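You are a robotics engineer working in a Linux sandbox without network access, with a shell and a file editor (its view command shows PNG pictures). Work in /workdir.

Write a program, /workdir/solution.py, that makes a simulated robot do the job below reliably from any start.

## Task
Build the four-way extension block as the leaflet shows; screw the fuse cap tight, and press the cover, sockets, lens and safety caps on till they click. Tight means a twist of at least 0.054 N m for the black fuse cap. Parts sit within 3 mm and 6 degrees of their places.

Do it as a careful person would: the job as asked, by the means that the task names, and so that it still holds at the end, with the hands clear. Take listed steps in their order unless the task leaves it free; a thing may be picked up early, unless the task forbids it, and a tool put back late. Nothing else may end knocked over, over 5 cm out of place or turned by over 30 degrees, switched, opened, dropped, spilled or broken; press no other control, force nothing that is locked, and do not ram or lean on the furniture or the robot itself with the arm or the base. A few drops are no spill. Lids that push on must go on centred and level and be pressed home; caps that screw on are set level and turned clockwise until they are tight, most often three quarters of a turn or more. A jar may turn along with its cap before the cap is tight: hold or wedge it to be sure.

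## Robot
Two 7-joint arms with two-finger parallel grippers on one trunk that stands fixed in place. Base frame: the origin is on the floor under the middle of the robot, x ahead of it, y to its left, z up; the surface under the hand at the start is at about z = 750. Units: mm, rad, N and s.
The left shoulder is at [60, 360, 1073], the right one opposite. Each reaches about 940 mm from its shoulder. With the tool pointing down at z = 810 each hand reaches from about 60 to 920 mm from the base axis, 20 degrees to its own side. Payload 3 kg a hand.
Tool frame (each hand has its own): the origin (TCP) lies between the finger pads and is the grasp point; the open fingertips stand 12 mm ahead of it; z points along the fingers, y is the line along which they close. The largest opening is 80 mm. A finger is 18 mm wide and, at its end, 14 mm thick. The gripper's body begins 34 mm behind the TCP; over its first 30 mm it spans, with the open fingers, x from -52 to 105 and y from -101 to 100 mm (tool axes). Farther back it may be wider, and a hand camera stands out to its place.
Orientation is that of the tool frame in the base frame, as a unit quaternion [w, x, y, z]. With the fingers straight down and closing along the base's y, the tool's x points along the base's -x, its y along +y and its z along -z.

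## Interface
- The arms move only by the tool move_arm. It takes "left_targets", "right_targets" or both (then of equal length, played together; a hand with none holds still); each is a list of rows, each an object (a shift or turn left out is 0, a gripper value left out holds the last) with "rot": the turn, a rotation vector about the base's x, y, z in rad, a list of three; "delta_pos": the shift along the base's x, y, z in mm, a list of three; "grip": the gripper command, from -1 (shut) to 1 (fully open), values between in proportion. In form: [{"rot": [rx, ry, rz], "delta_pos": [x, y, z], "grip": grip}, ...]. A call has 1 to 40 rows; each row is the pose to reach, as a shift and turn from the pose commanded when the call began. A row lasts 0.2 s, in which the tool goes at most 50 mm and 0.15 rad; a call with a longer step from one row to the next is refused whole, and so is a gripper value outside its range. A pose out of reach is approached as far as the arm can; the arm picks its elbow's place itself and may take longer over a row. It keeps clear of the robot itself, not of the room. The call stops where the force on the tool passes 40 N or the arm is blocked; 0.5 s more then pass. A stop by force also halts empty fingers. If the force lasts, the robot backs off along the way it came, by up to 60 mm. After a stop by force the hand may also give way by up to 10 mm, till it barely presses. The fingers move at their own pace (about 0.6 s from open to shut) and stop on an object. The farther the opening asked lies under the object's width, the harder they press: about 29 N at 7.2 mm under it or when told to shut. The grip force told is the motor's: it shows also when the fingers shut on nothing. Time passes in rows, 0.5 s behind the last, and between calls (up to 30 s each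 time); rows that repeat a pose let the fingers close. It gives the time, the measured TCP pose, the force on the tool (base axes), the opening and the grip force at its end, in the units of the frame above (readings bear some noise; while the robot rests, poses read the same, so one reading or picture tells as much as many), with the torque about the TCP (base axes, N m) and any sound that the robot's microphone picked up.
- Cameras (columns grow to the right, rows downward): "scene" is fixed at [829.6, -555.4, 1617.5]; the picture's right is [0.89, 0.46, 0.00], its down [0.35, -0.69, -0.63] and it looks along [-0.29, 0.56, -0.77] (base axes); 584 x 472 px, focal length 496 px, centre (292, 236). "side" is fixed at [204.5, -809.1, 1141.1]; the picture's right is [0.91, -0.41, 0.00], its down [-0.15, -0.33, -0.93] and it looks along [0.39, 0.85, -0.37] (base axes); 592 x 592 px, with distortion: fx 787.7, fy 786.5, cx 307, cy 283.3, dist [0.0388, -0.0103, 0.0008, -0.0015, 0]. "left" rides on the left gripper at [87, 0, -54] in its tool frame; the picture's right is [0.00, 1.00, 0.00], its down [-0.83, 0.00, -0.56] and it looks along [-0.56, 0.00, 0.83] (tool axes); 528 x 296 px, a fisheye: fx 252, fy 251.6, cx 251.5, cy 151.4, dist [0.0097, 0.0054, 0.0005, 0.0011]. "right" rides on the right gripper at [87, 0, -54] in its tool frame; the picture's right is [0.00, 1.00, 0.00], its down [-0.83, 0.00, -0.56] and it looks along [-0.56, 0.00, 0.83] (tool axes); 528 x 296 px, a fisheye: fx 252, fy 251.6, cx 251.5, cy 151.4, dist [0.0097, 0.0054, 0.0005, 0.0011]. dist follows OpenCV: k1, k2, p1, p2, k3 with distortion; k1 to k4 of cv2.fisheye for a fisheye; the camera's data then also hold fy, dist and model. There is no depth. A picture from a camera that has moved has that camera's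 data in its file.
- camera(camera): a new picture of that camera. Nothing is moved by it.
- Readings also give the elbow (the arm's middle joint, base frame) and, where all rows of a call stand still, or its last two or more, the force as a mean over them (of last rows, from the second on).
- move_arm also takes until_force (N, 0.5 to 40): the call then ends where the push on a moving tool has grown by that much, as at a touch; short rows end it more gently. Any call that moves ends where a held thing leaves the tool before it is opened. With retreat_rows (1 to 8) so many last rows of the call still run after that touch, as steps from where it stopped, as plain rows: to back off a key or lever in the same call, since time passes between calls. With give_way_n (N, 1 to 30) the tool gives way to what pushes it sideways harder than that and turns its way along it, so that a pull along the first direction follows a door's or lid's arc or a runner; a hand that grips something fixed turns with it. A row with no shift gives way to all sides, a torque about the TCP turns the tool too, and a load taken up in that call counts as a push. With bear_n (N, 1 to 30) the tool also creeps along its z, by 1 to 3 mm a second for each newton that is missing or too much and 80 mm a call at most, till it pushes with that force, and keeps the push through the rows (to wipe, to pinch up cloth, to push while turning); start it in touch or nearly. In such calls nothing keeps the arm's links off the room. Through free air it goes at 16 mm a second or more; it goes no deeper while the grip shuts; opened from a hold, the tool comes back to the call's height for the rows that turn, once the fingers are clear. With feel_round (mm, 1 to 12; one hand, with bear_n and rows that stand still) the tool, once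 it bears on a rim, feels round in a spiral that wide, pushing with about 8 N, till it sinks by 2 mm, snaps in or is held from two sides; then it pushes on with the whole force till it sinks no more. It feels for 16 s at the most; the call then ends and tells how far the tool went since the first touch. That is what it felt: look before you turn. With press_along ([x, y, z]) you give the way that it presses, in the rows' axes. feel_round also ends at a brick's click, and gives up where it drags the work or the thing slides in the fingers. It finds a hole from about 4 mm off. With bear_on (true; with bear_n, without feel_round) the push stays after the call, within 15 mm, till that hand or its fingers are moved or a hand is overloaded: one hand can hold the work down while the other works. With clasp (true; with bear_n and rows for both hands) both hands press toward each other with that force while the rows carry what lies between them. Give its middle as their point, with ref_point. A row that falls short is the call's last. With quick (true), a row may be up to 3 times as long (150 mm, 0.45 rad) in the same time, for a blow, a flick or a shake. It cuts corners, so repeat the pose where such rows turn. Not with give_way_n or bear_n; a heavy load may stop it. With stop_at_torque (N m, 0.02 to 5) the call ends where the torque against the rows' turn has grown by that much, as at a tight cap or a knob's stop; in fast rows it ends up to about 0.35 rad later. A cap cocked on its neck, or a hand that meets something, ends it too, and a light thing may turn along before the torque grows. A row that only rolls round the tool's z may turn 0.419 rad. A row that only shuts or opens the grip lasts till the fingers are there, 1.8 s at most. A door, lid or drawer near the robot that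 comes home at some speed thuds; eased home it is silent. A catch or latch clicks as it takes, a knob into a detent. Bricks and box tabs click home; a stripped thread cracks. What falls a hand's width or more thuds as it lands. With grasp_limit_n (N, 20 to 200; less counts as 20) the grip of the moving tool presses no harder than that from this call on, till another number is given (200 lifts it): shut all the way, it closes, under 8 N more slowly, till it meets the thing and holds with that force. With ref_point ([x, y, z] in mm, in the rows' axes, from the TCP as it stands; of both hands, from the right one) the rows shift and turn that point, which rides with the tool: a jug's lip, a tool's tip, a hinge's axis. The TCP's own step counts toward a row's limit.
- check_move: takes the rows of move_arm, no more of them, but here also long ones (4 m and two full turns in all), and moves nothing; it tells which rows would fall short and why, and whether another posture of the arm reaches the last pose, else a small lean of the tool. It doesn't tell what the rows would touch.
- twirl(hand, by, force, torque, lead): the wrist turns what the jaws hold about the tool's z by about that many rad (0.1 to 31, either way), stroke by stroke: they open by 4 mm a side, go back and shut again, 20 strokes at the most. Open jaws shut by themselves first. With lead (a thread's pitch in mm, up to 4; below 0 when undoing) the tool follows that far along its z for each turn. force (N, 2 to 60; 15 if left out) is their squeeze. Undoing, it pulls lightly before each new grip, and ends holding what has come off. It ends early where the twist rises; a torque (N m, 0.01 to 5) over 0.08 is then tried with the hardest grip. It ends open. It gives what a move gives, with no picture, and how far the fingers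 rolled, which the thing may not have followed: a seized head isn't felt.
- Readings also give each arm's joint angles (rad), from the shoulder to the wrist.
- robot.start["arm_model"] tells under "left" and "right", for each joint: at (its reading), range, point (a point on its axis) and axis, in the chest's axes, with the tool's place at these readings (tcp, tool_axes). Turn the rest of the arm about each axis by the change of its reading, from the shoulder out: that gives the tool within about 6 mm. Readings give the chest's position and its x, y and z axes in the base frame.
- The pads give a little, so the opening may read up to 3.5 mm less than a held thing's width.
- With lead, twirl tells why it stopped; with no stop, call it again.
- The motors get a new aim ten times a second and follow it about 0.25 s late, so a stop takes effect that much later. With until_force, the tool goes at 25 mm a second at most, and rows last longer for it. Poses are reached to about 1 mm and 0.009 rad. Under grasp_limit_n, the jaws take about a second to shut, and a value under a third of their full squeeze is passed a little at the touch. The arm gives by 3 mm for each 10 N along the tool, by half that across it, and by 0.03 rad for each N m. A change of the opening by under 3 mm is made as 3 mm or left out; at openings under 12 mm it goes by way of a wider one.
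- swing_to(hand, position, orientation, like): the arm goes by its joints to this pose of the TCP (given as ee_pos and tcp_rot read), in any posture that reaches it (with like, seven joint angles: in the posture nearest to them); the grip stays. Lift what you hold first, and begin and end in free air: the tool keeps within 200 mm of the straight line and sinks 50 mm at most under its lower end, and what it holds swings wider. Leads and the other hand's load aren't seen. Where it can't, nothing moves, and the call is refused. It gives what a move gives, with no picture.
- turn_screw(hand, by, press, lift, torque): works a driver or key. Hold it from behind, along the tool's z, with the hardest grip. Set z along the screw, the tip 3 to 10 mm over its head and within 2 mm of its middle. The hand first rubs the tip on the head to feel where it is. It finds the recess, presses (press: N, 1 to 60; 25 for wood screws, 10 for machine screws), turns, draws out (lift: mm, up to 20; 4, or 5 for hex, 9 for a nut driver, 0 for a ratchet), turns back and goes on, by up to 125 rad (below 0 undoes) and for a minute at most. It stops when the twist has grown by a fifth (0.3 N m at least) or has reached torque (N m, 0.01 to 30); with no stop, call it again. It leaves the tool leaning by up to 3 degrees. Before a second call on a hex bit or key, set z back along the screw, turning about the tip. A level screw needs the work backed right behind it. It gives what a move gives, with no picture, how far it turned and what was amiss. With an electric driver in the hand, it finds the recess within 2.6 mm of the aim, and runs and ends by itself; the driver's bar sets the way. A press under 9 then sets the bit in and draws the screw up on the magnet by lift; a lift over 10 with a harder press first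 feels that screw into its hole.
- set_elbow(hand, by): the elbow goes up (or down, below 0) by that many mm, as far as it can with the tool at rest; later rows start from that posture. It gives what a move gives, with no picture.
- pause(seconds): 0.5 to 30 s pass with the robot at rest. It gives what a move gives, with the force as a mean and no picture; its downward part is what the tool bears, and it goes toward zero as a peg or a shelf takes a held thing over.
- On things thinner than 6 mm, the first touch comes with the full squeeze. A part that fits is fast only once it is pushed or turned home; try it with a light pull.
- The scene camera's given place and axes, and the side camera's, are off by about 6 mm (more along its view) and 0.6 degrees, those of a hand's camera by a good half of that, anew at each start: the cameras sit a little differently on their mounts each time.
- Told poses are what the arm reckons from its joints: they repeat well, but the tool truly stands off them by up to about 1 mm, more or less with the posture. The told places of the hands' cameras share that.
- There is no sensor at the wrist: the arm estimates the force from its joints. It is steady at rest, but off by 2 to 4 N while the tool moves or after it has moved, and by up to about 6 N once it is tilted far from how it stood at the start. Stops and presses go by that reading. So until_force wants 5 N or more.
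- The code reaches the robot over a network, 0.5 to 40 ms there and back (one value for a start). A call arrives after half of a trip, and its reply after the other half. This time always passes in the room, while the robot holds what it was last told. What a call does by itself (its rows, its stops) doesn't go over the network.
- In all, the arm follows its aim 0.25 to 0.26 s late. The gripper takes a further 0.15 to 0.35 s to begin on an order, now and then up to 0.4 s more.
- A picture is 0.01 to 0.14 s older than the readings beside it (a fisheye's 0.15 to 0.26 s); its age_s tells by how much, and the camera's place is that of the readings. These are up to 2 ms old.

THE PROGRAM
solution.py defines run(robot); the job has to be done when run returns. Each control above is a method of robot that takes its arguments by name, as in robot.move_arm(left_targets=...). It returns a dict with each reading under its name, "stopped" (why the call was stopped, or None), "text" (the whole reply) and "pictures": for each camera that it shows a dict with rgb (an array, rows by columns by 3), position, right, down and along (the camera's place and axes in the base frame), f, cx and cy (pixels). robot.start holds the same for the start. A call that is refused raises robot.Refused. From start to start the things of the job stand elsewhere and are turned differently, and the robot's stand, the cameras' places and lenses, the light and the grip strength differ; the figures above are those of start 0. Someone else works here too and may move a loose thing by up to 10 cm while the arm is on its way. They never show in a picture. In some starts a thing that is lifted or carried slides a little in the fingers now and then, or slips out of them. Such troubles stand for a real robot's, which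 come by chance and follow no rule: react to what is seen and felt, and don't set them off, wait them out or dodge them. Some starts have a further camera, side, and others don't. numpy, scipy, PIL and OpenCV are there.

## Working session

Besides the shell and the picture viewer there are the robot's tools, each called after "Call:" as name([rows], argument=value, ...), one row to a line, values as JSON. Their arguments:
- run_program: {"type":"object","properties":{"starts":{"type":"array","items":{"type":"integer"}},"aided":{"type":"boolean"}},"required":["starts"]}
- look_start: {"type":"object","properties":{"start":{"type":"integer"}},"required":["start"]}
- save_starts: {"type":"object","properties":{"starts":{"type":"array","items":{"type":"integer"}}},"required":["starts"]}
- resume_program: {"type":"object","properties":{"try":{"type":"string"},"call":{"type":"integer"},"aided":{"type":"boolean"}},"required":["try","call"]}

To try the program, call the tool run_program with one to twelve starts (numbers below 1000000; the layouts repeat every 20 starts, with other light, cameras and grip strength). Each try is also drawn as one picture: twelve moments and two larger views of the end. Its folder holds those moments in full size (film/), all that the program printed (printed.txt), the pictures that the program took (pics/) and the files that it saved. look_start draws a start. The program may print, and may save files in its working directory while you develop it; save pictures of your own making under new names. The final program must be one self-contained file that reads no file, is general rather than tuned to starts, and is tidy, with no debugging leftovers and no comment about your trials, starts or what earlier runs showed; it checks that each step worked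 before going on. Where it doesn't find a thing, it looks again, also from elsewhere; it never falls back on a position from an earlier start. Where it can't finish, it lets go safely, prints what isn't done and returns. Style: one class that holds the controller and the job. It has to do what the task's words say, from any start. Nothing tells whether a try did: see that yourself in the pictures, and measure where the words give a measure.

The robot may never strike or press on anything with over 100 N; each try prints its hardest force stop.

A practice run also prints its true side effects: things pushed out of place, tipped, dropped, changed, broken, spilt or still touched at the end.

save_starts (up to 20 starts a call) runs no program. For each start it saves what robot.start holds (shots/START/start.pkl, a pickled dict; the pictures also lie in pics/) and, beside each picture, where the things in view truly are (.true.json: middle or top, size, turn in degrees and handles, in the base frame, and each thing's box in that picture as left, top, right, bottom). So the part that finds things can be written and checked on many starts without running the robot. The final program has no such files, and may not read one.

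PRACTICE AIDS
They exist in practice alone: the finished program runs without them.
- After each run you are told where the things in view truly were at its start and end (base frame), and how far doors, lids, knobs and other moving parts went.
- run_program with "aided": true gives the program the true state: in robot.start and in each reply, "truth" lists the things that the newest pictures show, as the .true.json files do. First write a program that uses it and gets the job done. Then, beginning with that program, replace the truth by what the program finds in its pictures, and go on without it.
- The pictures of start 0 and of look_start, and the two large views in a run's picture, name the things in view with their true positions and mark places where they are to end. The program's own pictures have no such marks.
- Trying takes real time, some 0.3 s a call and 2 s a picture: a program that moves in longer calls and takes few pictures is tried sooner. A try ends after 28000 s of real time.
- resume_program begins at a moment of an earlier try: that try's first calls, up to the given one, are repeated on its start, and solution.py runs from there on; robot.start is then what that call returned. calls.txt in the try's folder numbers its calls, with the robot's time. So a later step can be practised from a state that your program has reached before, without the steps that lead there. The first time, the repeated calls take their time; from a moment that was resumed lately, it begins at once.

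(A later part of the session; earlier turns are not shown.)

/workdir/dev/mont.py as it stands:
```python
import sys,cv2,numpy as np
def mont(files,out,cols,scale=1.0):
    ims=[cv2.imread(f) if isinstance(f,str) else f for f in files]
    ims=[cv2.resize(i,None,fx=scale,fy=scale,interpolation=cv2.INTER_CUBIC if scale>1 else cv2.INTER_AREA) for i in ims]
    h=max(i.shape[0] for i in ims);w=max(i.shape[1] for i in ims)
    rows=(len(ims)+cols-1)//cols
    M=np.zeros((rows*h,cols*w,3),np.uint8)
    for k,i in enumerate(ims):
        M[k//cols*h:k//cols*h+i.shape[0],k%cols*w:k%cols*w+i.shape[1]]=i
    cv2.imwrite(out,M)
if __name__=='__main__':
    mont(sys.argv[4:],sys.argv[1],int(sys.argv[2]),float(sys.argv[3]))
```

```bash
cd /workdir && cat src/c_vision.py
```

```text
# --------------------------------------------------------------------------------- vision

CLEAR, FAINT = 0.3, 0.15
FLAT = (4, 4, 0.01, 1e-4, 1e-4, 0.15)
FREE = (5, 5, 5, 0.15, 0.15, 0.15)


def view_of(picture):
    """A picture made ready for measuring, with its camera where the picture tells."""
    eye = shift(*picture["position"])
    eye[:3, :3] = Rotation.from_matrix(np.c_[picture["right"], picture["down"], picture["along"]]).as_matrix()
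    image = cv2.GaussianBlur(picture["rgb"].astype(np.float32), (0, 0), 0.6)
    valid = np.zeros(image.shape[:2], np.float32)
    valid[4:-4, 4:-4] = 1
    if picture.get("model") == "fisheye":
        rows, columns = np.indices(valid.shape)
        valid[np.hypot(columns - picture["cx"], rows - picture["cy"]) > 1.06 * picture["f"]] = 0
    return Record(lens=picture, eye=eye, image=image, valid=valid, gain=np.ones(3), screens=[])


def white_balance(view):
    """The gains that give the green mat in a view its known colour."""
    values = view.image[view.valid > 0]
    green = values[(values[:, 1] > 1.04 * values[:, ::2].max(1)) & (values[:, 1] > 30)]
    return np.divide(MAT_RGB, np.median(green, 0)) if len(green) > 500 else np.ones(3)


def project(lens, points):
    """Pixels of points given in the camera's frame."""
    k = lens.get("dist", np.zeros(5))
    across, depth = points[..., :2], points[..., 2:]
    if lens.get("model") == "fisheye":
        radius = np.maximum(length(across), 1e-9)[..., None]
        angle = np.arctan2(radius, depth)
        square = angle ** 2
        flat = across / radius * angle * (1 + square * (k[0] + square * (k[1] + square * (k[2] + square * k[3]))))
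    else:
        x, y = np.moveaxis(np.clip(across / np.maximum(depth, 1e-3), -1.5, 1.5), -1, 0)
        square = x * x + y * y
        gain = 1 + square * (k[0] + square * (k[1] + square * k[4]))
        flat = np.stack([x * gain + 2 * k[2] * x * y + k[3] * (square + 2 * x * x),
                         y * gain + 2 * k[3] * x * y + k[2] * (square + 2 * y * y)], -1)
    return flat * (lens["f"], lens.get("fy", lens["f"])) + (lens["cx"], lens["cy"])


def pixels_at(image, pixels):
    """The image's values at pixels of any leading shape; 0 outside it."""
    flat = np.asarray(pixels, np.float32).reshape(-1, 2)
    padded = np.pad(flat, ((0, 1024 - len(flat) % 1024), (0, 0))).reshape(-1, 1024, 2)
    values = cv2.remap(image, padded, None, cv2.INTER_LINEAR).reshape(-1, *image.shape[2:])
    return values[:len(flat)].reshape(pixels.shape[:-1] + image.shape[2:])


def in_sight(view, points, screens):
    """Which points (camera frame) lie in the picture, with no screen (body, pose) before them."""
    pixels = project(view.lens, points)
    seen = (points[..., 2] > 0) & (pixels_at(view.valid, pixels) > 0.99)
    for body, pose in screens:
        if seen.any():
            seen[seen] = ~hidden(body, pose, points[seen])
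    return seen


def visible_edges(view, body, pose, screens=()):
    """The edge samples that the view shows of a body at a pose in the camera's frame."""
    points = carry(pose, body.points)
    normals = body.normals @ pose[:3, :3].T
    facing = -dot(normals, unit(points)[:, None])
    outline = (facing[:, 0] > 0) != (facing[:, 1] > 0)
    crease = (facing > 0.12).all(1) & (dot(normals[:, 0], normals[:, 1]) < 0.6)
    index = np.flatnonzero(outline | crease)
    index = index[in_sight(view, points[index], [(body, pose), *screens])]
    points, outline = points[index], outline[index]
    face = np.where(outline, facing[index].argmax(1), (normals[index] @ view.eye[2, :3]).argmax(1))
    pixels = project(view.lens, points)
    along = project(view.lens, points + 0.1 * body.tangents[index] @ pose[:3, :3].T) - pixels
    inward = np.where(outline[:, None], -unit(body.normals[index].sum(1)), 0) * 0.2 + body.inward[index, face]
    inward = project(view.lens, points + 0.1 * inward @ pose[:3, :3].T) - pixels
    across = unit(along[:, ::-1] * (1, -1))
    across *= np.where(dot(across, inward) > 0, -1, 1)[:, None]
    weights = body.weights[index] * np.minimum(length(along) / 0.15, 1) * np.where(outline, 1, 0.5)
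    return Record(index=index, points=body.points[index], pixels=pixels, across=across, weights=weights,
                  outline=outline, colours=body.colours[index])


def edge_strength(edges, outward, level):
    """How well colour steps (outward, on a mean level) suit their edges: white is the brighter
    side of its edges, a hole the darker one, and black the darker side of its outline."""
    names = np.array(COLOUR_NAMES)[edges.colours]
    sign = 1.0 * ((names == "hole") | (names == "window") | (names == "black") & edges.outline) - (names == "white")
    size = length(outward) / (level + 25)
    return np.where(sign[:, None] * outward.sum(-1) >= 0, size, 0)


def match_edges(view, edges, reach):
    """For each edge sample, the offset across it of the best step in the picture, and its strength."""
    offsets = np.arange(-reach - 1.5, reach + 1.6, 0.5)
    sideways = edges.across[:, ::-1] * (1, -1)
    spots = edges.pixels[:, None] + offsets[:, None] * edges.across[:, None]
    profile = np.mean([pixels_at(view.image, spots + s * sideways[:, None]) for s in (-1.2, 0, 1.2)], 0)
    outward = profile[:, 4:] - profile[:, :-4] + profile[:, 3:-1] - profile[:, 1:-3]
    strength = edge_strength(edges, outward, profile.mean((1, 2))[:, None])
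    before, middle, after = strength[:, :-2], strength[:, 1:-1], strength[:, 2:]
    peaks = np.where((middle >= before) & (middle > after), middle, 0)
    best = (np.sqrt(peaks) * np.exp(-0.7 * (offsets[3:-3] / reach) ** 2)).argmax(1)
    pick = np.arange(len(best)), best
    bend = np.minimum(before[pick] - 2 * middle[pick] + after[pick], -1e-6)
    fine = np.clip(0.25 * (before[pick] - after[pick]) / bend, -0.25, 0.25)
    return offsets[3:-3][best] + fine, peaks[pick]


def fit_edges(sights, place, spread, reaches=(4, 3, 2, 2)):
    """Finds the unknowns, expected within spread of 0, that lay bodies' edges on the pictures.

    sights lists (view, body, screens); place(unknowns) gives each body's pose in its camera."""
    spread = np.asarray(spread, float)
    scaled = np.zeros(len(spread))
    for reach in reaches:
        poses = place(scaled * spread)
        trials = [place((scaled + 1e-3 * axis) * spread) for axis in np.eye(len(spread))]
        slopes, misses, weights, trusts = [], [], [], []
        for n, (view, body, screens) in enumerate(sights):
            edges = visible_edges(view, body, poses[n], screens)
            offsets, strength = match_edges(view, edges, reach)
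            moved = project(view.lens, np.array([carry(trial[n], edges.points) for trial in trials]))
            slopes.append(dot(moved - edges.pixels, edges.across).T / 1e-3)
            misses.append(offsets)
            weights.append(edges.weights)
            trusts.append(np.clip((strength - 0.08) / 0.25, 0, 1))
        slopes, misses, weights, trusts = map(np.concatenate, (slopes, misses, weights, trusts))
        change = np.zeros(len(spread))
        for width in np.geomspace(reach / 2, 0.5, 5):
            rest = misses - slopes @ change
            weighted = slopes.T * (weights * trusts / (1 + (rest / width) ** 2) ** 2 / 0.6 ** 2)
            normal = weighted @ slopes + np.eye(len(spread))
            change = np.linalg.solve(normal, weighted @ misses - scaled)
        scaled += change
    close = np.exp(-0.5 * ((misses - slopes @ change) / 0.8) ** 2)
    return Record(unknowns=scaled * spread, doubt=np.sqrt(np.diag(np.linalg.inv(normal))) * spread,
                  support=weights.sum(), quality=(weights * trusts * close).sum() / max(weights.sum(), 1.0))



def sight(view, body, others=()):
    """What fit_edges needs of a body in a view; the fingers and others (body, pose) may hide it."""
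    back = inverse(view.eye)
    return view, body, [(screen, back @ pose) for screen, pose in [*view.screens, *others]]


def likeness(values, colour):
    """How likely, from 0 to 1, balanced pixels show a colour in some light or shade."""
    first, last, slack, brightness = COLOURS[colour]
    logs, level, streak = np.log(values + 10), values.mean(-1), np.subtract(last, first)
    hue = logs[..., ::2] - logs[..., 1:2] - first
    off_hue = length(hue - np.clip(hue @ streak / (streak @ streak), 0, 1)[..., None] * streak) / slack
    off_level = np.log((level + 10) / (np.clip(level, *brightness) + 10)) / 0.18
    return 1 / (1 + off_hue ** 4 + off_level ** 4) * (1 - 0.8 * likeness(values, "mat") if colour == "black" else 1)


def colour_score(view, points, colours, seen):
    """How well the picture bears out the colours of the seen face points (last axis but one)."""
    values = pixels_at(view.image, project(view.lens, points)) * view.gain
    total = weight = 0.0
    for colour in set(colours.astype(int)) - {COLOUR_NAMES.index("window")}:
        mine = colours == colour
        count = seen[..., mine].sum(-1)
        hits = (likeness(values[..., mine, :], COLOUR_NAMES[colour]) * seen[..., mine]).sum(-1)
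        total, weight = total + hits / np.maximum(count, 1) ** 0.6, weight + count ** 0.4
    return total / np.maximum(weight, 1)


def colour_match(view, body, screens, pose):
    """The colour score of a body at a pose in the camera's frame."""
    points = carry(pose, body.faces[:, :3])
    return colour_score(view, points, body.faces[:, 6], in_sight(view, points, [(body, pose), *screens]))


def measure(views, body, pose, spread, others=(), frame=None, reaches=(4, 3, 2, 2)):
    """The body's pose near the given one, with a score from 0 to 1 for how well the views show it.

    spread is the expected error along and about the axes of frame (else of the body's middle)."""
    frame = shift(*carry(pose, (body.low + body.high) / 2)) if frame is None else frame
    sights = [sight(view, body, others) for view in views]
    backs = [inverse(view.eye) for view in views]
    within = inverse(frame) @ pose

    def place(step):
        return frame @ nudge(np.eye(4), step) @ within

    fit = fit_edges(sights, lambda step: [back @ place(step) for back in backs], spread, reaches)
    pose = place(fit.unknowns)
    colour = np.mean([colour_match(*seen, back @ pose) for seen, back in zip(sights, backs)])
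    return Record(body=body, pose=pose, score=fit.quality * colour * min(1, fit.support / 8))


def clearest(found):
    return max(found, key=lambda item: item.score)


def spots_of(view, sign, centre, radius):
    """Places like a mark in the level plane round centre, the likeliest first."""
    ticks = np.arange(-radius - sign.size, radius + sign.size, sign.size / 4)
    grid = np.stack([*np.meshgrid(ticks, ticks), np.zeros((len(ticks),) * 2)], -1) + centre
    points = carry(inverse(view.eye), grid)
    inner = cv2.GaussianBlur(pixels_at(view.image, project(view.lens, points)), (0, 0), 0.7) * view.gain
    ring = np.array([np.roll(inner, offset, (0, 1))
                     for offset in ((4, 0), (3, 3), (0, 4), (-3, 3), (-4, 0), (-3, -3), (0, -4), (3, -3))])
    steps = length(ring) - length(inner) if sign.hole else length(ring - inner)
    contrast = np.sort(steps / (length(ring) + length(inner) + 30), axis=0)[:4].mean(0)
    rating = cv2.GaussianBlur(contrast * likeness(np.median(ring, 0) if sign.hole else inner, sign.colour), (0, 0), 1.2)
    peaks = (rating == cv2.dilate(rating, np.ones((7, 7)))) & (rating > 0.02) & (length(grid - centre) < radius)
    peaks[peaks] = in_sight(view, points[peaks], sight(view, None)[2])
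    return grid[peaks][np.argsort(-rating[peaks])]


def likely_poses(view, body, rest, anchor, spot):
    """Turns a resting body about its point anchor, held near spot; gives (rating, pose), best first."""
    offset = carry(rest, anchor)
    count = int(np.clip(1.5 * length((carry(rest, body.corners) - offset)[:, :2]).max(), 24, 240))
    poses = np.array([shift(*spot) @ spin(z=yaw) @ shift(*-offset) @ rest
                      for yaw in np.arange(count) * 2 * np.pi / count])
    back, faces = inverse(view.eye), body.faces[::1 + len(body.faces) // 1000]
    points = np.array([carry(back @ pose, faces[:, :3]) for pose in poses])
    facing = dot(faces[:, 3:6] @ (back @ poses)[:, :3, :3].transpose(0, 2, 1), unit(points)) < -0.3
    colours = colour_score(view, points, faces[:, 6], facing & in_sight(view, points, []))
    slips = np.array([(x, y, 0) for x in np.linspace(-3, 3, 7) for y in np.linspace(-3, 3, 7)])
    rated = []
    for n in np.argsort(-colours)[:max(24, count // 4) if colours.max() > 0.25 else 0]:
        edges = visible_edges(view, body, back @ poses[n])
        pixels = project(view.lens, carry(back, carry(poses[n], edges.points)[:, None] + slips))
        outside, inside = (pixels_at(view.image, pixels + side * edges.across[:, None]) for side in (1.5, -1.5))
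        strength = np.minimum(edge_strength(edges, outside - inside, (outside + inside).mean(-1) / 2), 0.8)
        fits = edges.weights @ strength / max(edges.weights.sum(), 4)
        rated.append((fits.max() * colours[n], shift(*slips[fits.argmax()]) @ poses[n]))
    return sorted(rated, key=lambda pair: -pair[0])


def search(view, kind, ground, centre, radius, others=(), tries=4):
    """Parts of a kind that the view shows within radius of centre (x, y), the clearest first.

    ground(place) gives the height of the surface; marks on others (body, pose) are passed over."""
    eye, back, found = view.eye[:3, 3], inverse(view.eye), []
    for way in kind.stances:
        height = carry(way.rest, way.mark.point)[2]
        spots = spots_of(view, way.mark, np.r_[centre, ground(centre) + height], radius)[:50]
        spots = spots[in_sight(view, carry(back, spots + 20 * unit(spots - eye)), sight(view, None, others)[2])]
        for spot in spots[:tries]:
            for level in {ground(spot[:2] + aside) for aside in itertools.product((-18, 18), repeat=2)}:
                place = eye + (spot - eye) * (level + height - eye[2]) / (spot[2] - eye[2])
                fits = [measure([view], way.body, pose, FLAT, others)
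                        for _, pose in likely_poses(view, way.body, way.rest, way.mark.point, place)[:4]]
                found += [item for item in fits if ground(middle(item)[:2]) == level]
    return apart(found)


def middle(item):
    return carry(item.pose, (item.body.low + item.body.high) / 2)


def overlap(first, second):
    """Whether two findings take up much of the same room."""
    def share(one, other):
        return np.mean(gap_to(other.body, carry(inverse(other.pose) @ one.pose, one.body.faces[::3, :3])) < 2)
    return max(share(first, second), share(second, first)) > 0.3


def apart(found):
    """The findings, the clearest first, without those that overlap a clearer one."""
    kept = []
    for item in sorted(found, key=lambda item: -item.score):
        if item.score > FAINT and not any(overlap(item, other) for other in kept):
            kept.append(item)
    return kept
```

```bash
cd /workdir && cat src/d_job.py
```

```text
# ----------------------------------------------------------------------------------- arms

LONGEST_STRETCH = 710
ROLL_MIDDLE, ROLL_RANGE = -0.785, 2.6


def wrist_of(arm, tool):
    """For a tool pose: the wrist's distance from the shoulder and the angle of the last joint."""
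    flange = carry(inverse(tool), arm.shoulder) + (0, 0, 207)
    roll = wrapped(arm.side * np.arctan2(flange[1], flange[0]), ROLL_MIDDLE)
    return np.hypot(length(flange[:2]) - 88, flange[2]), roll


def effort(arm, tool):
    """How awkward a tool pose, and the way down to it, is for the arm; infinite out of reach."""
    stretch, roll = wrist_of(arm, tool)
    if max(stretch, wrist_of(arm, raised(tool, 60))[0]) > LONGEST_STRETCH or abs(roll - ROLL_MIDDLE) > ROLL_RANGE:
        return np.inf
    return 0.04 * roll ** 2 + stretch / 2000 + max(stretch - 685, 0) / 50


def within_reach(arm, tool):
    """The tool pose, drawn toward the shoulder as far as it takes to reach it."""
    for _ in range(200):
        if wrist_of(arm, tool)[0] > LONGEST_STRETCH + 3:
            tool = shift(*3 * unit(arm.shoulder[:2] - tool[:2, 3])) @ tool
    return tool


def posture_of(arm, tool):
    """A tool pose as x, y, z, lean about x and y, and yaw; the yaw is one that the wrist can make."""
    axis = np.cross((0, 0, -1), tool[:3, 2])
    lean = unit(axis) * np.arctan2(length(axis), -tool[2, 2])
    level = spin(*-lean) @ tool @ DOWN
    outward = np.arctan2(*(tool[:2, 3] - arm.shoulder[:2])[::-1])
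    yaw = wrapped(np.arctan2(level[1, 0], level[0, 0]), outward + arm.side * ROLL_MIDDLE)
    return np.r_[tool[:3, 3], lean[:2], yaw]


def tool_at(posture):
    return shift(*posture[:3]) @ spin(*posture[3:5]) @ spin(z=posture[5]) @ DOWN


# ------------------------------------------------------------------------------------ job

TOUCH_N, PRESS_N = 7, 30
CAP_TORQUE = 0.07


class Job:
    """Drives both arms and keeps track of the block, the loose parts and the fitted ones."""

    def __init__(self, robot):
        self.robot = robot
        self.arms = [Record(name=name, side=side, mount=MOUNT, gain=None, block=None, held=None,
                            shoulder=np.add(robot.start["chest position"], robot.start["arm_model"][name]["point"][0]))
                     for name, side in (("left", 1), ("right", -1))]
        self.block = shift(z=TABLE_Z + BOARD_THICKNESS)
        self.loose, self.fitted, self.decoys, self.survey_views = [], [], [], []
        self.clicks = 0
        self.note(robot.start)
        for arm in self.arms:
            arm.aim = arm.pose

    def run(self):
        try:
            self.find_block()
            self.take_stock()
            for kind, goal in LEAFLET[len(self.fitted):]:
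                self.fit(kind, goal)
            print("The extension block is built.")
        except (RuntimeError, self.robot.Refused) as trouble:
            print(f"Stopped: {trouble}. Not fitted: {', '.join(kind.name for kind, _ in LEAFLET[len(self.fitted):])}.")
        for arm in self.arms:
            self.park(arm)

    # ---- moving

    def note(self, reply):
        """Takes the readings of a reply."""
        for arm in self.arms:
            arm.pose = shift(*reply[arm.name + "_ee_pos"])
            arm.pose[:3, :3] = Rotation.from_quat(np.roll(reply[arm.name + "_tcp_rot"], -1)).as_matrix()
            arm.opening = reply[arm.name + "_opening"]
        self.clicks += any(line.startswith("heard") and ("snap" in line or "click" in line)
                           for line in reply["text"].splitlines())

    def move(self, arm, poses, opening=None, touching=False, **options):
        """Plays tool poses as rows and tells whether they ran to their end.

        arm.aim is where the last command puts the tool in free air; readings there correct it."""
        steps = [step_between(arm.aim, pose) for pose in poses]
        grip = {} if opening is None else {"grip": min(opening, 80) / 40 - 1}
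        rows = [{"delta_pos": step[:3].tolist(), "rot": step[3:].tolist(), **grip} for step in steps]
        reply = self.robot.move_arm(**{arm.name + "_targets": rows}, **options)
        self.note(reply)
        finished = not reply["stopped"] and "out of reach" not in reply["text"]
        error = step_between(poses[-1], arm.pose)
        share = 1 if not finished else 0 if touching else 1 if length(error[:3]) > 2 else 0.3
        arm.aim = nudge(poses[-1], share * error)
        return finished

    def clear_above(self, arm, tool):
        """The tool pose, raised till the hand and what it holds pass over everything."""
        bodies = hand_bodies(tool, arm.opening) + ([(arm.held.body, tool @ arm.held.pose)] if arm.held else [])
        lowest = min(carry(pose, body.corners)[:, 2].min() for body, pose in bodies)
        highest = max(carry(pose, body.corners)[:, 2].max() for body, pose in self.things())
        return raised(tool, max(highest + 12 - lowest, 0))

    def travel(self, arm, target, opening=None):
        """Goes up, across and down to a tool pose, and tells whether it got there."""
        start, end = posture_of(arm, arm.aim), posture_of(arm, target)
        count = int(max(length(end[:3] - start[:3]) / 38, length(end[3:] - start[3:]) / 0.13)) + 2
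        across = [within_reach(arm, self.clear_above(arm, tool_at(posture)))
                  for posture in np.linspace(start, end, count)]
        corners = [arm.aim, across[0], *across, across[-1], target]
        path = [pose for leg in zip(corners, corners[1:]) for pose in straight(*leg)]
        return all(self.move(arm, path[n:n + 20], opening) for n in range(0, len(path), 20))

    def lower(self, arm, target, force, stride=2.0):
        """Sinks to a tool pose, or till the push grows by force; gives the height left over it."""
        self.move(arm, straight(arm.aim, target, stride)[:40], touching=True, until_force=force)
        return arm.pose[2, 3] - target[2, 3]

    def set_opening(self, arm, opening):
        self.move(arm, [arm.aim], opening, touching=True)

    def rise(self, arm, by):
        self.move(arm, straight(arm.aim, raised(arm.aim, by), 15))

    def park(self, arm):
        """Takes a hand out of the other one's way."""
        rest = shift(*arm.shoulder + (300, 10 * arm.side, -50)) @ DOWN
        if length(step_between(arm.pose, rest)[:3]) > 10:
            self.travel(arm, rest)

    def call_up(self, arm):
        self.park(self.arms[arm is self.arms[0]])

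    # ---- seeing

    def things(self, block=None, without=None):
        """The block and the loose parts, as (body, pose)."""
        block = self.block if block is None else block
        return [(BASE.body, block), *[(kind.body, block @ goal) for kind, goal in self.fitted],
                *[(item.body, item.pose) for item in self.loose if item is not without]]

    def ground(self, place):
        """The height of the mat or the table at a place."""
        under = carry(inverse(self.block), [[*place, self.block[2, 3] - BOARD_THICKNESS / 2]])
        return self.block[2, 3] - BOARD_THICKNESS * (gap_to(BOARD, under)[0] > 0)

    def look(self, arm):
        """A new view from a hand at rest."""
        view = view_of(self.robot.camera(camera=arm.name)["pictures"][arm.name])
        view.tool = view.eye @ inverse(MOUNT)
        view.tool[:3, 3] = arm.pose[:3, 3]
        view.eye = view.tool @ arm.mount
        view.gain = white_balance(view) if arm.gain is None else arm.gain
        view.screens = [(FINGER, view.tool @ spin(z=turn) @ shift(y=arm.opening / 2)) for turn in (0, np.pi)]
        return view

    def look_from(self, arm, tool, opening=80):
        self.call_up(arm)
        self.travel(arm, within_reach(arm, self.clear_above(arm, tool)), opening)
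        return self.look(arm)

    def find_pads(self, arm, view):
        """Roughly places a hand's camera by where it shows the open finger pads."""
        guesses = [view.tool @ MOUNT @ shift(*offset) @ inverse(MOUNT)
                   for offset in itertools.product((-4, 0, 4), (-4, 0, 4), (-10, 0, 10))]
        bare = Record(**{**vars(view), "eye": view.tool @ MOUNT, "screens": []})
        pads = clearest(measure([bare], OPEN_PADS, guess, (6, 6, 6, 1e-4, 1e-4, 1e-4), reaches=(7, 5, 3, 2))
                        for guess in guesses)
        arm.mount = inverse(pads.pose) @ bare.eye
        view.eye = view.tool @ arm.mount

    def find_block(self):
        """Looks over the table for the base, then measures it with each hand."""
        for x, y in ((560, 130), (560, -60), (640, 280), (400, 200), (400, -200), (620, -280)):
            arm = self.arms[y < 0]
            view = self.look_from(arm, shift(x, y, TABLE_Z + 220) @ DOWN)
            self.find_pads(arm, view)
            found = search(view, BASE, lambda place: TABLE_Z + BOARD_THICKNESS, np.array([x + 60, y]), 300, tries=6)
            if found and found[0].score > CLEAR and all(self.calibrate(arm, found[0].pose) for arm in self.arms):
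                self.block = nudge(self.arms[0].block, step_between(*[arm.block for arm in self.arms]) / 2)
                return
        raise RuntimeError("the base was not found")

    def calibrate(self, arm, block):
        """Finds how the camera sits on a hand, and where that hand has the base, from views all round."""
        views, arm.block = [], block
        for y, z, yaw in ((60, 210, 0), (105, 130, 0), (105, 80, 60), (105, 80, -90), (105, 110, -165)):
            tool = shift(*carry(arm.block, (0, 0, z)) + (0, arm.side * y, 0)) @ spin(z=arm.side * yaw * DEG) @ DOWN
            views.append(self.look_from(arm, tool))
            if len(views) == 1:
                self.find_pads(arm, views[0])
            sights = [sight(view, BASE.body) for view in views] + [(view, OPEN_PADS, []) for view in views]

            def mount_and_block(step):
                return nudge(np.eye(4), step[:6]) @ arm.mount, nudge(arm.block, step[6:])

            def place(step):
                mount, base = mount_and_block(step)
                return [inverse(view.tool @ mount) @ base for view in views] + [inverse(mount)] * len(views)

            spread = (1, 1, 1, 0.006, 0.006, 0.006, 8, 8, 2, 1e-4, 1e-4, 0.03)
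            fit = fit_edges(sights, place, spread, (7, 5, 4, 3, 2, 2))
            arm.mount, arm.block = mount_and_block(fit.unknowns)
        arm.gain = views[0].gain
        return fit.quality > 0.4

    def survey(self):
        """Views of the whole work place, one by one."""
        for arm in self.arms[::-1]:
            for x, y in ((50, 130), (50, 350), (-140, 350), (-140, 130)):
                yield self.look_from(arm, shift(*self.block[:3, 3] + (x, arm.side * y, 150)) @ DOWN)

    def spot(self, kind, views):
        """Adds the parts of a kind that are still missing, as far as the views show them."""
        found = [item for view in views
                 for item in search(view, kind, self.ground, carry(view.tool, (-35, 0, 0))[:2], 210, self.things(),
                                    tries=8 if kind is SOCKET else 2)]
        for item in found:
            item.kind = kind
            item.score *= 0.7 ** sum(length(middle(item) - place) < 15 for place in self.decoys)
        missing = sum(other is kind for other, _ in LEAFLET[len(self.fitted):]) - len(self.stock(kind))
        self.loose += apart(found)[:missing]

    def stock(self, kind):
        return [item for item in self.loose if item.kind is kind]

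    def forget(self, item):
        self.loose = [other for other in self.loose if other is not item]

    def take_stock(self):
        """Finds the loose parts, beginning with those that are hardest to mistake."""
        self.survey_views, self.loose = list(self.survey()), []
        for kind in (COVER, SWITCH, GREEN, BLUE, BROWN, SAFETY_CAP, SOCKET, LENS, INLET, FUSE_CAP, FUSE):
            if any(kind is other for other, _ in LEAFLET[len(self.fitted):]):
                self.spot(kind, self.survey_views)

    def track_block(self, arm, view):
        """Measures the block anew, by its outermost parts that sit fast."""
        members = [(BASE, np.eye(4)), *self.fitted]
        fast = [n for n, (kind, _) in enumerate(members) if kind is COVER or kind is SOCKET] or [0]
        things = self.things(arm.block) + ([(arm.held.body, view.tool @ arm.held.pose)] if arm.held else [])
        sights = [sight(view, things[n][0], things[:n] + things[n + 1:]) for n in fast]
        start = nudge(arm.block, step_between(arm.block, self.block) * (0, 0, 0.5, 1, 1, 0))
        fit = fit_edges(sights, lambda step: [inverse(view.eye) @ nudge(start, step) @ members[n][1] for n in fast],
                        (1, 1, 0.5, 0.003, 0.003, 0.006))
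        if fit.quality > CLEAR:
            arm.block = nudge(start, fit.unknowns)

    def track_held(self, arm, view):
        """Measures how the part sits in the fingers, and tells whether it is still there."""
        held = arm.held
        if arm.opening < held.width - 3.6:
            return False
        pose = view.tool @ held.pose
        seen = measure([view], held.body, pose, (1.2, 0.4, 0.3, 0.01, 0.02, 0.01), frame=view.tool)
        slid = clearest(measure([view], held.body, view.tool @ shift(x, 0, z) @ spin(y=turn) @ held.pose,
                                (2, 0.4, 2, 0.01, 0.1, 0.01), frame=view.tool)
                        for x in (-3, 0, 3) for z in (0, 4) for turn in (-0.12, 0, 0.12))
        if slid.score > 1.25 * seen.score + 0.03:
            seen = slid
        held.pose = inverse(view.tool) @ seen.pose
        return True

    # ---- planning

    def approach(self, arm, kind, grip, pose, obstacles):
        """The easiest of a part's like poses at which the hand has room for a grip: (effort, pose)."""
        poses = [pose @ spin(z=2 * np.pi * n / kind.turns) for n in range(kind.turns)]
        for cost, n in sorted((effort(arm, like @ grip.frame), n) for n, like in enumerate(poses)):
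            if cost < np.inf and not any(collide(*pair) for pair in itertools.product(
                    obstacles, hand_bodies(poses[n] @ grip.frame, grip.width))):
                return cost, poses[n]
        return np.inf, None

    def transfer(self, item, start, end, final):
        """The cheapest way to take a part from one pose to another in one grip."""
        obstacles = [(BOARD, self.block), (SURROUNDINGS, self.block), *self.things(without=item)]
        best = Record(cost=np.inf)
        for grip, arm in itertools.product(item.kind.grips, self.arms):
            upright = grip.frame[2, 2] < -0.999
            if grip.cost >= best.cost or final and not (grip.central and (upright or item.kind is not FUSE_CAP)):
                continue
            taking, source = self.approach(arm, item.kind, grip, start, obstacles)
            if grip.cost + taking < best.cost:
                leaving, target = self.approach(arm, item.kind, grip, end, obstacles)
                if grip.cost + taking + leaving < best.cost:
                    best = Record(cost=grip.cost + taking + leaving, arm=arm, item=item, grip=grip, source=source,
                                  target=inverse(self.block) @ target, final=final)
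        return best

    def free_places(self, item):
        """Poses on bare mat where a part can be set down, the handiest for both arms first."""
        around = item.kind.body.points[::5] * (1, 1, 0)
        around = np.vstack([around * 0.5, around, around + 20 * unit(around)])
        places = [self.block @ shift(x, y) for x in (-76, 0, 76, 120, 180) for y in range(-400, 401, 40)]
        for pose in sorted(places, key=lambda pose: max(length(pose[:3, 3] - arm.shoulder) for arm in self.arms)):
            bare = np.zeros(len(around), bool)
            for view in self.survey_views:
                points = carry(inverse(view.eye) @ pose, around)
                bare |= likeness(pixels_at(view.image, project(view.lens, points)) * view.gain, "mat") > 0.3
            if bare[:2 * len(bare) // 3].mean() > 0.98 and not any(
                    collide((item.kind.body, pose), thing) for thing in self.things(without=item)):
                yield pose

    def plan(self, item, goal):
        """The next transfer for a part: to its goal, or to a place where it can be gripped anew."""
        goal = self.block @ goal
        best = self.transfer(item, item.pose, goal, True)
        detour = 12 if item.kind is LENS or item.kind is FUSE or item.kind is SAFETY_CAP else 2
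        for place in itertools.islice(self.free_places(item), 4 if best.cost > detour + 1 else 0):
            first = self.transfer(item, item.pose, place, False)
            first.cost += detour + self.transfer(item, place, goal, True).cost
            best = min(best, first, key=lambda way: way.cost)
        return best

    # ---- taking

    def settle(self, views, item):
        """A loose part's pose from two views: level on what bears it, unless it clearly leans."""
        others = self.things(without=item)
        starts = [raised(item.pose, z) for z in (-4, 0, 4)]
        eye = views[0].eye[:3, 3]
        ray = (middle(item) - eye) / (middle(item) - eye)[2]
        free = clearest(measure(views, item.body, shift(*z * ray) @ item.pose, FREE, others, reaches=(6, 4, 3, 2, 2))
                        for z in (-6, 0, 6))
        levels = [self.ground(middle(free)[:2]) + way.rest[2, 3] for way in item.kind.stances]
        level = min(levels, key=lambda z: abs(z - free.pose[2, 3]))
        pose = shift(*middle(free)[:2], level) @ spin(z=np.arctan2(free.pose[1, 0], free.pose[0, 0]))
        flat = measure(views, item.body, pose, (4, 4, 0.7, 1e-4, 1e-4, 0.15), others)
        return flat if flat.score > 0.85 * free.score else free

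    def take(self, way, goal):
        """Looks closely at a part and picks it up; gives the transfer begun, or None."""
        arm, item, kind = way.arm, way.item, way.item.kind
        others = self.things(without=item)
        aside = min((way.source @ way.grip.frame @ shift(0, y, -65) for y in (-35, 35)),
                    key=lambda tool: length(tool[:3, 3] - self.block[:3, 3]))
        first = self.look_from(arm, aside)
        found = [seen for seen in search(first, kind, self.ground, middle(item)[:2], 30 + length(kind.stances[0].mark.point[:2]), others) if seen.score > 0.25]
        if not found:
            self.decoys.append(middle(item))
            self.forget(item)
            self.spot(kind, [self.look_from(arm, shift(*middle(item) + (-30, 0, 150)) @ DOWN)])
            return None
        item.body, item.pose = found[0].body, found[0].pose
        way = self.plan(item, goal)
        if way.cost == np.inf or way.arm is not arm:
            return None
        item.pose = way.source
        second = self.look_from(arm, raised(item.pose @ way.grip.frame, 25), way.grip.width + 14)
        item.pose = self.settle([first, second], item).pose
        seen = measure([second], item.body, item.pose, (2, 2, 0.01, 1e-4, 1e-4, 0.05), others)
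        if seen.score < 0.22:
            return None
        if kind.turns == ROUND:
            seen.pose = seen.pose @ spin(z=step_between(np.eye(4), inverse(seen.pose) @ way.source)[5])
        item.pose = seen.pose
        again = self.plan(item, goal)
        if again.cost == np.inf or again.arm is not arm:
            return None
        return again if self.pinch(again) else None

    def pinch(self, way):
        """Closes the fingers on a measured part and lifts it."""
        arm, grip = way.arm, way.grip
        tool = way.source @ grip.frame
        if not self.travel(arm, raised(tool, 22), grip.width + 9) or self.lower(arm, tool, TOUCH_N, 4) > 2.5:
            self.rise(arm, 30)
            return False
        self.set_opening(arm, 0)
        if abs(arm.opening - grip.width + 0.7) > 2.5:
            self.set_opening(arm, max(arm.opening, grip.width) + 8)
            self.rise(arm, 30)
            return False
        offset = step_between(np.eye(4), inverse(arm.pose) @ tool) * (1, 0, 1, 0, 1, 0)
        arm.held = Record(body=way.item.kind.body, pose=nudge(np.eye(4), offset) @ inverse(grip.frame), width=grip.width)
        self.forget(way.item)
        self.rise(arm, 25)
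        return True

    # ---- fitting

    def line_up(self, arm, target, height):
        """Brings the held part over a pose on the block; gives the tool pose that seats it, or None."""
        for lift in (height + 25, height):
            self.travel(arm, raised(arm.block @ target @ inverse(arm.held.pose), lift))
            view = self.look(arm)
            if not self.track_held(arm, view):
                return None
            self.track_block(arm, view)
        return arm.block @ target @ inverse(arm.held.pose)

    def circle(self, arm, radius):
        """Rubs the held part round under a light push, so that it finds its opening."""
        centre = shift(z=arm.pose[2, 3] - arm.aim[2, 3] - 1.8) @ arm.aim
        ring = [shift(radius * np.sin(angle), radius * np.cos(angle)) @ centre for angle in np.arange(13) * np.pi / 6]
        self.move(arm, [centre, *ring, centre], touching=True)

    def insert(self, arm, kind, seat):
        """Lowers the held part into its place, feeling round where it catches; tells whether it is in."""
        clicks = self.clicks
        self.move(arm, straight(arm.aim, raised(seat, kind.travel + 3)))
        for radius in (0, 1.0, 1.7, 2.6):
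            if radius:
                self.circle(arm, radius)
            left = self.lower(arm, raised(seat, -4), TOUCH_N) - 4
            if self.clicks > clicks or left < (3.5 if kind.clicks or kind is FUSE_CAP else 1.5):
                if "rail" in kind.name:
                    self.circle(arm, 1.5)
                    self.lower(arm, raised(seat, -4), TOUCH_N)
                return True
        return False

    def press(self, arm):
        self.lower(arm, raised(arm.aim, -18), PRESS_N, 1.0)

    def release(self, arm):
        """Takes the load off the fingers, opens them and rises."""
        relaxed = shift(*arm.pose[:3, 3] - arm.aim[:3, 3]) @ arm.aim
        self.move(arm, [relaxed], touching=True)
        self.set_opening(arm, max(arm.opening + 8, 13))
        arm.held = None
        self.rise(arm, 35)

    def screw_tight(self, arm):
        """Turns the held cap till the twist says that it is tight."""
        for _ in range(3):
            reply = self.robot.twirl(hand=arm.name, by=12, force=15, torque=CAP_TORQUE, lead=1.5)
            self.note(reply)
            arm.aim = arm.pose
            if "torque" in (reply["stopped"] or ""):
                return True
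        return False

    def prod(self, arm, point):
        """Presses on a point of the block with the shut fingers."""
        ways = [shift(*carry(arm.block, point)) @ spin(z=yaw) @ grip.frame
                for grip in PRODS for yaw in np.arange(4) * np.pi / 4]
        tool = min(ways, key=lambda tool: effort(arm, tool) + 30 * (1 + tool[2, 2]))
        self.travel(arm, raised(tool, 12), 0)
        self.lower(arm, raised(tool, -4), TOUCH_N)
        self.press(arm)
        self.rise(arm, 35)

    def in_place(self, arm, kind, goal):
        """Looks whether a part sits at its goal."""
        view = self.look(arm)
        self.fitted.append((kind, goal))
        self.track_block(arm, view)
        self.fitted.pop()
        seen = measure([view], kind.body, arm.block @ goal, (2, 2, 1, 0.03, 0.03, 0.05), self.things(arm.block))
        error = step_between(arm.block @ goal, seen.pose)
        return seen.score > FAINT and length(error[:3]) < 2.8

    def fit(self, kind, goal):
        """Does one step of the leaflet."""
        for _ in range(8):
            if not self.stock(kind):
                self.take_stock()
            ways = [self.plan(item, goal) for item in self.stock(kind)]
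            way = min(ways, key=lambda way: way.cost, default=None)
            if way is None or way.cost == np.inf:
                raise RuntimeError(f"no {kind.name} could be found or reached")
            way = self.take(way, goal)
            if way is None:
                continue
            arm, clicks = way.arm, self.clicks
            for _ in range(3):
                seat = self.line_up(arm, way.target, kind.travel + 5)
                if seat is None or self.insert(arm, kind, seat):
                    break
            if seat is None:
                arm.held = None
                self.spot(kind, [self.look_from(arm, shift(*arm.pose[:2, 3] - (30, 0), self.block[2, 3] + 150) @ DOWN)])
                continue
            if not way.final:
                self.loose.append(Record(kind=kind, body=kind.body, pose=arm.pose @ arm.held.pose))
                self.release(arm)
                continue
            if kind.clicks:
                self.press(arm)
            if kind is FUSE_CAP:
                self.screw_tight(arm)
            self.release(arm)
            if kind.clicks and self.clicks == clicks:
                for y in (-53, 78, -153) if kind is COVER else (0,):
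                    if self.clicks == clicks:
                        self.prod(arm, carry(goal, (0, y, kind.body.high[2])))
            if not self.in_place(arm, kind, way.target) or kind.clicks and self.clicks == clicks:
                print("doubt", kind.name)
            self.fitted.append((kind, goal))
            return
        raise RuntimeError(f"the {kind.name} could not be fitted")


PRODS = grips("y", 0, 0)


def run(robot):
    Job(robot).run()
```

```bash
cd /workdir && cat dev/build.sh dev/tail.py dev/lib3.py dev/sh.py
```

```text
#!/bin/bash
# usage: build.sh [extra python lines]
cd /workdir; cat src/[a-d]_*.py dev/tail.py > solution.py; for l in "$@"; do echo "$l" >> solution.py; done; python3 -c "import solution"

# ======== dev only
import pickle,time,traceback,os,sys
np.set_printoptions(precision=1,suppress=True,linewidth=220)
LOG=None;VIEWS=[];CALLS=[0];TRUTH={};JOB=[None]
KEYS={'inlet':'inlet','switch':'switch','brown rail':'brown','green rail':'green c','blue rail':'blue c','cover':'block cover','fuse':'cartridge','fuse cap':'fuse cap','lens':'lens','socket':'socket','safety cap':'safety','base':'block base'}
ALLK=[BASE,INLET,SWITCH,BROWN,GREEN,BLUE,COVER,FUSE,FUSE_CAP,LENS,SOCKET,SAFETY_CAP]
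def log(*a):
    if LOG: print(f'[{CALLS[0]}]',*a,file=LOG,flush=True)
def fs(s): return '('+' '.join(f'{v:.1f}' for v in s[:3])+'|'+' '.join(f'{v/DEG:.1f}' for v in s[3:])+')'
def fp(p): return fs(step_between(np.eye(4),p))
def fv(v): return '('+' '.join(f'{x:.1f}' for x in v)+')'
def kind_by_body(b): return [k for k in ALLK if k.body is b or any(w.body is b for w in k.stances)][0]
def tr(body,pose):
    k=kind_by_body(body);m=carry(pose,(k.body.low+k.body.high)/2)
    L=[t for t in TRUTH.get('now',[]) if KEYS[k.name] in t['name'] and 'centre' in t]
    if not L: return ''
    t=min(L,key=lambda t:length(m-t['centre']));p=360/k.turns
    return f"T-err{fv(m-t['centre'])} yaw {(np.arctan2(pose[1,0],pose[0,0])/DEG-t['yaw']-90+p/2)%p-p/2:.0f} Ttilt {t['tilt']}"
class Spy:
    def __init__(s,r): s.r=r;s.start=r.start;s.Refused=r.Refused
    def __getattr__(s,n):
        f=getattr(s.r,n)
        def g(**kw):
            o=f(**kw);CALLS[0]+=1
            who=[x.name for x in traceback.extract_stack()[:-1] if hasattr(Job,x.name) and x.name not in('move','run','fit')]
            if n=='camera':
                if o.get('truth'): TRUTH['now']=o['truth']
                return o
            h=kw.get('hand') or ('left' if 'left_targets' in kw else 'right')
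            extra=[t[:110] for t in o['text'].split('\n') if not t.startswith(('left_','right_','chest','time_s','left joints','right joints','stopped','stops so far'))]
            st=o['stopped'] and ('touch' if 'as much as was asked' in o['stopped'] else o['stopped'][:150])
            log('  ' if who[-1:] not in(['travel'],['rise']) or st or extra else '    ~','/'.join(who[-2:]),h[0],f"t{o['time_s']:.0f}",fv(o[h+'_ee_pos']),'F',fv(o[h+'_force']),'op',o[h+'_opening'],st or '',extra or '')
            return o
        return g
def wrap(name,before=None,after=None):
    if not hasattr(Job,name): return
    f=getattr(Job,name)
    def g(self,*a,**k):
        c=before(self,*a,**k) if before else None
        r=f(self,*a,**k)
        if after: after(self,r,c,*a,**k)
        return r
    setattr(Job,name,g)
SHARED=[x for k in ALLK for x in [k,k.body]+[w.body for w in k.stances]+list(k.stances)]+[FINGER]
class Pk(pickle.Pickler):
    def persistent_id(s,o):
        if isinstance(o,Record):
            for k in ALLK:
                if o is k: return ('k',k.name)
                if o is k.body: return ('b',k.name)
                for i,w in enumerate(k.stances):
                    if o is w.body: return ('sb',k.name,i)
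                    if o is w: return ('s',k.name,i)
            if o is FINGER: return ('f',)
            if hasattr(o,'lens'): return ('v',{k:v for k,v in vars(o).items() if k not in('image','valid')})
class Up(pickle.Unpickler):
    def persistent_load(s,p):
        if p[0]=='f': return FINGER
        if p[0]=='v':
            v=view_of(p[1]['lens']);vars(v).update(p[1]);return v
        k=[k for k in ALLK if k.name==p[1]][0]
        return k if p[0]=='k' else k.body if p[0]=='b' else k.stances[p[2]] if p[0]=='s' else k.stances[p[2]].body
def dump(o,f):
    with open(f,'wb') as h: Pk(h).dump(o)
def undump(f): return Up(open(f,'rb')).load()
import io
def blob(o):
    b=io.BytesIO();Pk(b).dump(o);return b.getvalue()
def unblob(b): return Up(io.BytesIO(b)).load()
REC={'views':{},'states':{}}
def state(j,views=True): return {k:v for k,v in vars(j).items() if k!='robot' and (views or k!='survey_views')}
def a_look(j,v,c,arm):
    v.n=CALLS[0];v.hand=arm.name;v.truth=TRUTH.get('now');v.who='/'.join(x.name for x in traceback.extract_stack() if hasattr(Job,x.name) and x.name not in('run','look','look_from'))
    REC['views'][v.n]=blob((v,state(j,False)))
LAST=[]
_measure=measure
def measure(*a,**k):
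    r=_measure(*a,**k);LAST.append(r);del LAST[:-60];return r
_fit=fit_edges;LF=[None]
def fit_edges(*a,**k):
    LF[0]=_fit(*a,**k);return LF[0]
def b_fit(j,kind,goal,*a):
    log('=====',kind.name,len(j.fitted),f'cpu {time.process_time():.0f}');REC['states'][CALLS[0]]=blob(state(j,False))
def install():
    wrap('look',None,a_look)
    wrap('fit',b_fit)
    wrap('calibrate',None,lambda j,r,c,arm,b:log('calib',arm.name,r,f'q{LF[0].quality:.2f}',fs(step_between(MOUNT,arm.mount)),fp(arm.block),tr(BASE.body,arm.block)))
    def a_stock(j,r,c,*a): REC['survey']=blob(j.survey_views)
    wrap('take_stock',None,a_stock)
    wrap('spot',lambda j,*a,**k:len(j.loose),lambda j,r,c,kind,*a,**k:[log('spot',kind.name,f'{i.score:.2f}',fp(i.pose)) for i in j.loose[c:]] or log('spot',kind.name,'NONE'))
    wrap('track_block',lambda j,arm,*a:arm.block,lambda j,r,c,arm,*a:log(' block',f'q{LF[0].quality:.2f}',fp(arm.block)))
    wrap('track_held',lambda j,arm,*a:(LAST.clear(),arm.held.pose)[1],lambda j,r,c,arm,v,*a:log(' held',r,' '.join(f'{x:.2f}' for x in ([LAST[0].score,max(i.score for i in LAST)] if LAST else [])),*([fp(arm.held.pose@inverse(c)),tr(arm.held.body,v.tool@arm.held.pose)] if arm.held else [])))
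    wrap('settle',lambda *a:LAST.clear(),lambda j,r,c,*a:log(' settle',' '.join(f'{i.score:.2f}' for i in LAST),fp(r.pose)))
    wrap('pinch',lambda j,w:log(' pinch',w.arm.name,'final' if w.final else 'RELAY',f'cost {w.cost:.1f} w{w.grip.width} s{LAST[-1].score:.2f}',fs(posture_of(w.arm,w.source@w.grip.frame)),'->',fs(posture_of(w.arm,j.block@w.target@w.grip.frame)),tr(w.item.body,w.source)),lambda j,r,c,w:r or log(' PINCH FAILED'))
    wrap('take',None,lambda j,r,c,*a:r or log(' TAKE FAILED',f'{LAST[-1].score:.2f}' if LAST else ''))
    wrap('insert',lambda j,arm,k,seat,*a:log(' seat',fv(seat[:3,3])),lambda j,r,c,*a:r or log(' INSERT FAILED'))
    wrap('in_place',None,lambda j,r,c,arm,k,g,*a:log(' in_place',r,f'{LAST[-1].score:.2f}',fs(step_between(arm.block@g,LAST[-1].pose)),tr(k.body,j.block@g)))
def run(robot):
    global LOG
    LOG=open('log.txt','w');install();j=Job(Spy(robot))
    try:
        if RESUME:
            R=pickle.load(open(RESUME[0],'rb'));vars(j).update(unblob(R['states'][RESUME[1]]));j.survey_views=unblob(R['survey']);REC['survey']=R['survey'];CALLS[0]=RESUME[1]
            j.find_block=lambda:None;ts=j.take_stock
            def once(*a): del j.take_stock,j.find_block
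            j.take_stock=once
        if STOP: del LEAFLET[STOP:]
        if EXPERIMENT: EXPERIMENT(j)
        else: j.run()
    except Exception: log(traceback.format_exc());print(traceback.format_exc()[-600:])
    log('END',f'cpu {time.process_time():.0f}');pickle.dump(REC,open('rec.pkl','wb'))
RESUME=None;STOP=None;EXPERIMENT=None
import sys,pickle,glob,time,re,json
exec(''.join(open(f).read() for f in sorted(glob.glob('/workdir/src/[a-d]_*.py'))+['/workdir/dev/tail.py']))
from mont import mont
exec('def draw'+open('/workdir/dev/lib2.py').read().split('def draw')[1])
_R={}
def rec(run):
    if run not in _R: _R[run]=pickle.load(open(sorted(glob.glob(f'/workdir/runs/*{run}/rec.pkl'))[-1],'rb'))
    return _R[run]
def get(run,n):
    v,s=unblob(rec(run)['views'][n]);j=Job.__new__(Job);vars(j).update(s);j.survey_views=[];TRUTH['now']=v.truth or [];CALLS[0]=n
    return v,j,j.arms[v.hand=='right']
LOG=sys.stdout
def label(im,t): cv2.putText(im,str(t),(3,14),0,.5,(0,255,255));return im
def crop_at(v,im,point,scale,size):
    c=project(v.lens,carry(inverse(v.eye),point));h,w=v.valid.shape
    return cv2.getRectSubPix(im,(int(size[0]*scale),int(size[1]*scale)),(float(round((w-1-c[0])*scale)),float(round((h-1-c[1])*scale))))
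def show(run,n,scale=2.5,size=(208,150),over=True):
    v,j,arm=get(run,n);it=j.things(arm.block);c=carry(v.tool,(0,0,45))
    if arm.held:
        j.track_held(arm,v)
    if arm.held: it=[(arm.held.body,v.tool@arm.held.pose)]+it;c=carry(v.tool,(0,0,22))
    im=draw(v,it if over else [],scale,gain=float(v.gain[1])*1.2)
    return label(crop_at(v,im,c,scale,size) if size else im,f'{n} {v.who[-25:]}')
from lib3 import *
a=sys.argv[1:];o={}
if a[0]=='-n': o['over']=False;a=a[1:]
if a[0]=='-f': o.update(scale=1,size=None);a=a[1:]
ims=[]
for x in a:
    if not x.isdigit(): run=x
    else: ims.append(show(run,int(x),**o))
mont(ims,'/workdir/tmp/m.png',min(3,len(ims)))
```

```bash
cd /workdir; cat dev/lib2.py; cat dev/summ.py; ls runs/007_start2 shots shots/0
```

```text
import sys,pickle,glob,time,re,json
exec(''.join(open(f).read() for f in sorted(glob.glob('/workdir/src/[a-d]_*.py'))))
from mont import mont
np.set_printoptions(precision=2,suppress=True,linewidth=200)
KINDS={'inlet':INLET,'switch':SWITCH,'brown':BROWN,'green c':GREEN,'blue c':BLUE,'cover':COVER,'cartridge':FUSE,'fuse cap':FUSE_CAP,'lens':LENS,'socket':SOCKET,'safety':SAFETY_CAP,'block base':BASE}
def kind_of(t):
    for k,v in KINDS.items():
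        if k in t['name']: return v
def tpose(t): return shift(*t['centre'][:2],t['foot_top_z'][0])@spin(z=(t['yaw']+90)*DEG)
def load(run): return pickle.load(open(glob.glob(f'/workdir/runs/{run}*/shots.pkl')[0],'rb'))
MM=pickle.load(open('/workdir/dev/mounts.pkl','rb'))
def loadv(run):
    d=glob.glob(f'/workdir/runs/{run}*')[0];S=load(run)
    L=[(eval(re.search(r' pos (\[.*?\])',l).group(1)),float(re.search(r' op (\S+)',l).group(1))) for l in open(d+'/printed.txt') if ' pos ' in l]
    k=-1;j=0;V={};G={}
    for l in open(d+'/calls.txt'):
        if 'camera' not in l:k+=1
        else:
            v=view_of(S[j]['pic']);v.hand=S[j]['cam'];v.tool=v.eye@inverse(MOUNT);v.tool[:3,3]=L[k][0];v.eye=v.tool@MM.get((run,v.hand),MOUNT);v.tag=S[j]['tag'];v.opening=L[k][1]
            v.gain=G.setdefault(v.hand,white_balance(v));v.screens=[(FINGER,v.tool@spin(z=a)@shift(y=L[k][1]/2)) for a in (0,np.pi)];V[v.tag]=v;j+=1
    return V,S[-1]
def draw(v,items,scale=3,crop=None,gain=1.0):
    im=cv2.resize(np.clip(v.lens['rgb'][...,::-1]*gain,0,255).astype(np.uint8),None,fx=scale,fy=scale,interpolation=cv2.INTER_CUBIC)
    c=None
    for n,(body,T) in enumerate(items):
        e=visible_edges(v,body,inverse(v.eye)@T,sight(v,body,items[:n]+items[n+1:])[2])
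        for p,o in zip(e.pixels,e.outline):
            q=np.round((p+.5)*scale-.5).astype(int);cv2.circle(im,tuple(map(int,q)),1 if scale>2 else 0,((0,0,255) if o else (255,255,0)) if n==0 else (255,0,255),-1)
        if c is None: c=project(v.lens,carry(inverse(v.eye)@T,body.corners.mean(0)))
    if crop: im=cv2.getRectSubPix(im,(int(crop[0]*scale),int(crop[1]*scale)),tuple(map(float,np.round(c*scale))))
    return im[::-1,::-1].copy()
import json,glob,pickle,numpy as np,sys
HOME={'black fuse cap':[(120,-220)],'black mains inlet':[(115,340)],'blue contact rail':[(45,305)],'brown contact rail':[(-55,305)],'green contact rail':[(-5,305)],'cartridge fuse':[(115,220)],
'grey socket insert':[(-45,-230),(-45,-305),(37,-230),(37,-305)],'orange pilot lens':[(120,-275)],'red push switch':[(115,275)],'white extension block base':[(0,0)],'white extension block cover':[(110,0)],'yellow safety cap':[(-45,-380),(37,-380)]}
for s in (range(20) if len(sys.argv)<2 else map(int,sys.argv[1:])):
    th={}
    for f in glob.glob(f'shots/{s}/pics/*.true.json'):
        for t in json.load(open(f))['things']:
            th[(t['name'],tuple(t.get('centre',[0])))]=t
    d=pickle.load(open(f'shots/{s}/start.pkl','rb'))
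    b=[dict(t,centre=[t['centre'][0]-110,t['centre'][1]]) for t in th.values() if 'block cover' in t['name']][0]
    print('==',s,len(d['pictures']),'base',b['centre'],b['yaw'],'L',d['left_ee_pos'],'R',d['right_ee_pos'],len(th))
    for k in sorted(th):
        t=th[k]
        if t['name'] not in HOME: print('    ??',t);continue
        r=(t['centre'][0]-b['centre'][0],t['centre'][1]-b['centre'][1])
        if r in HOME[t['name']] and t['yaw']==-90: continue
        print('     ',t['name'],r,t['yaw'],t['tilt'],t['foot_top_z'])
runs/007_start2:
calls.txt
film
film.png
log.txt
pics
printed.txt
rec.pkl
solution.py

shots:
0
1
10
11
12
13
14
15
16
17
18
19
2
3
4
5
6
7
8
9

shots/0:
pics
start.pkl
```

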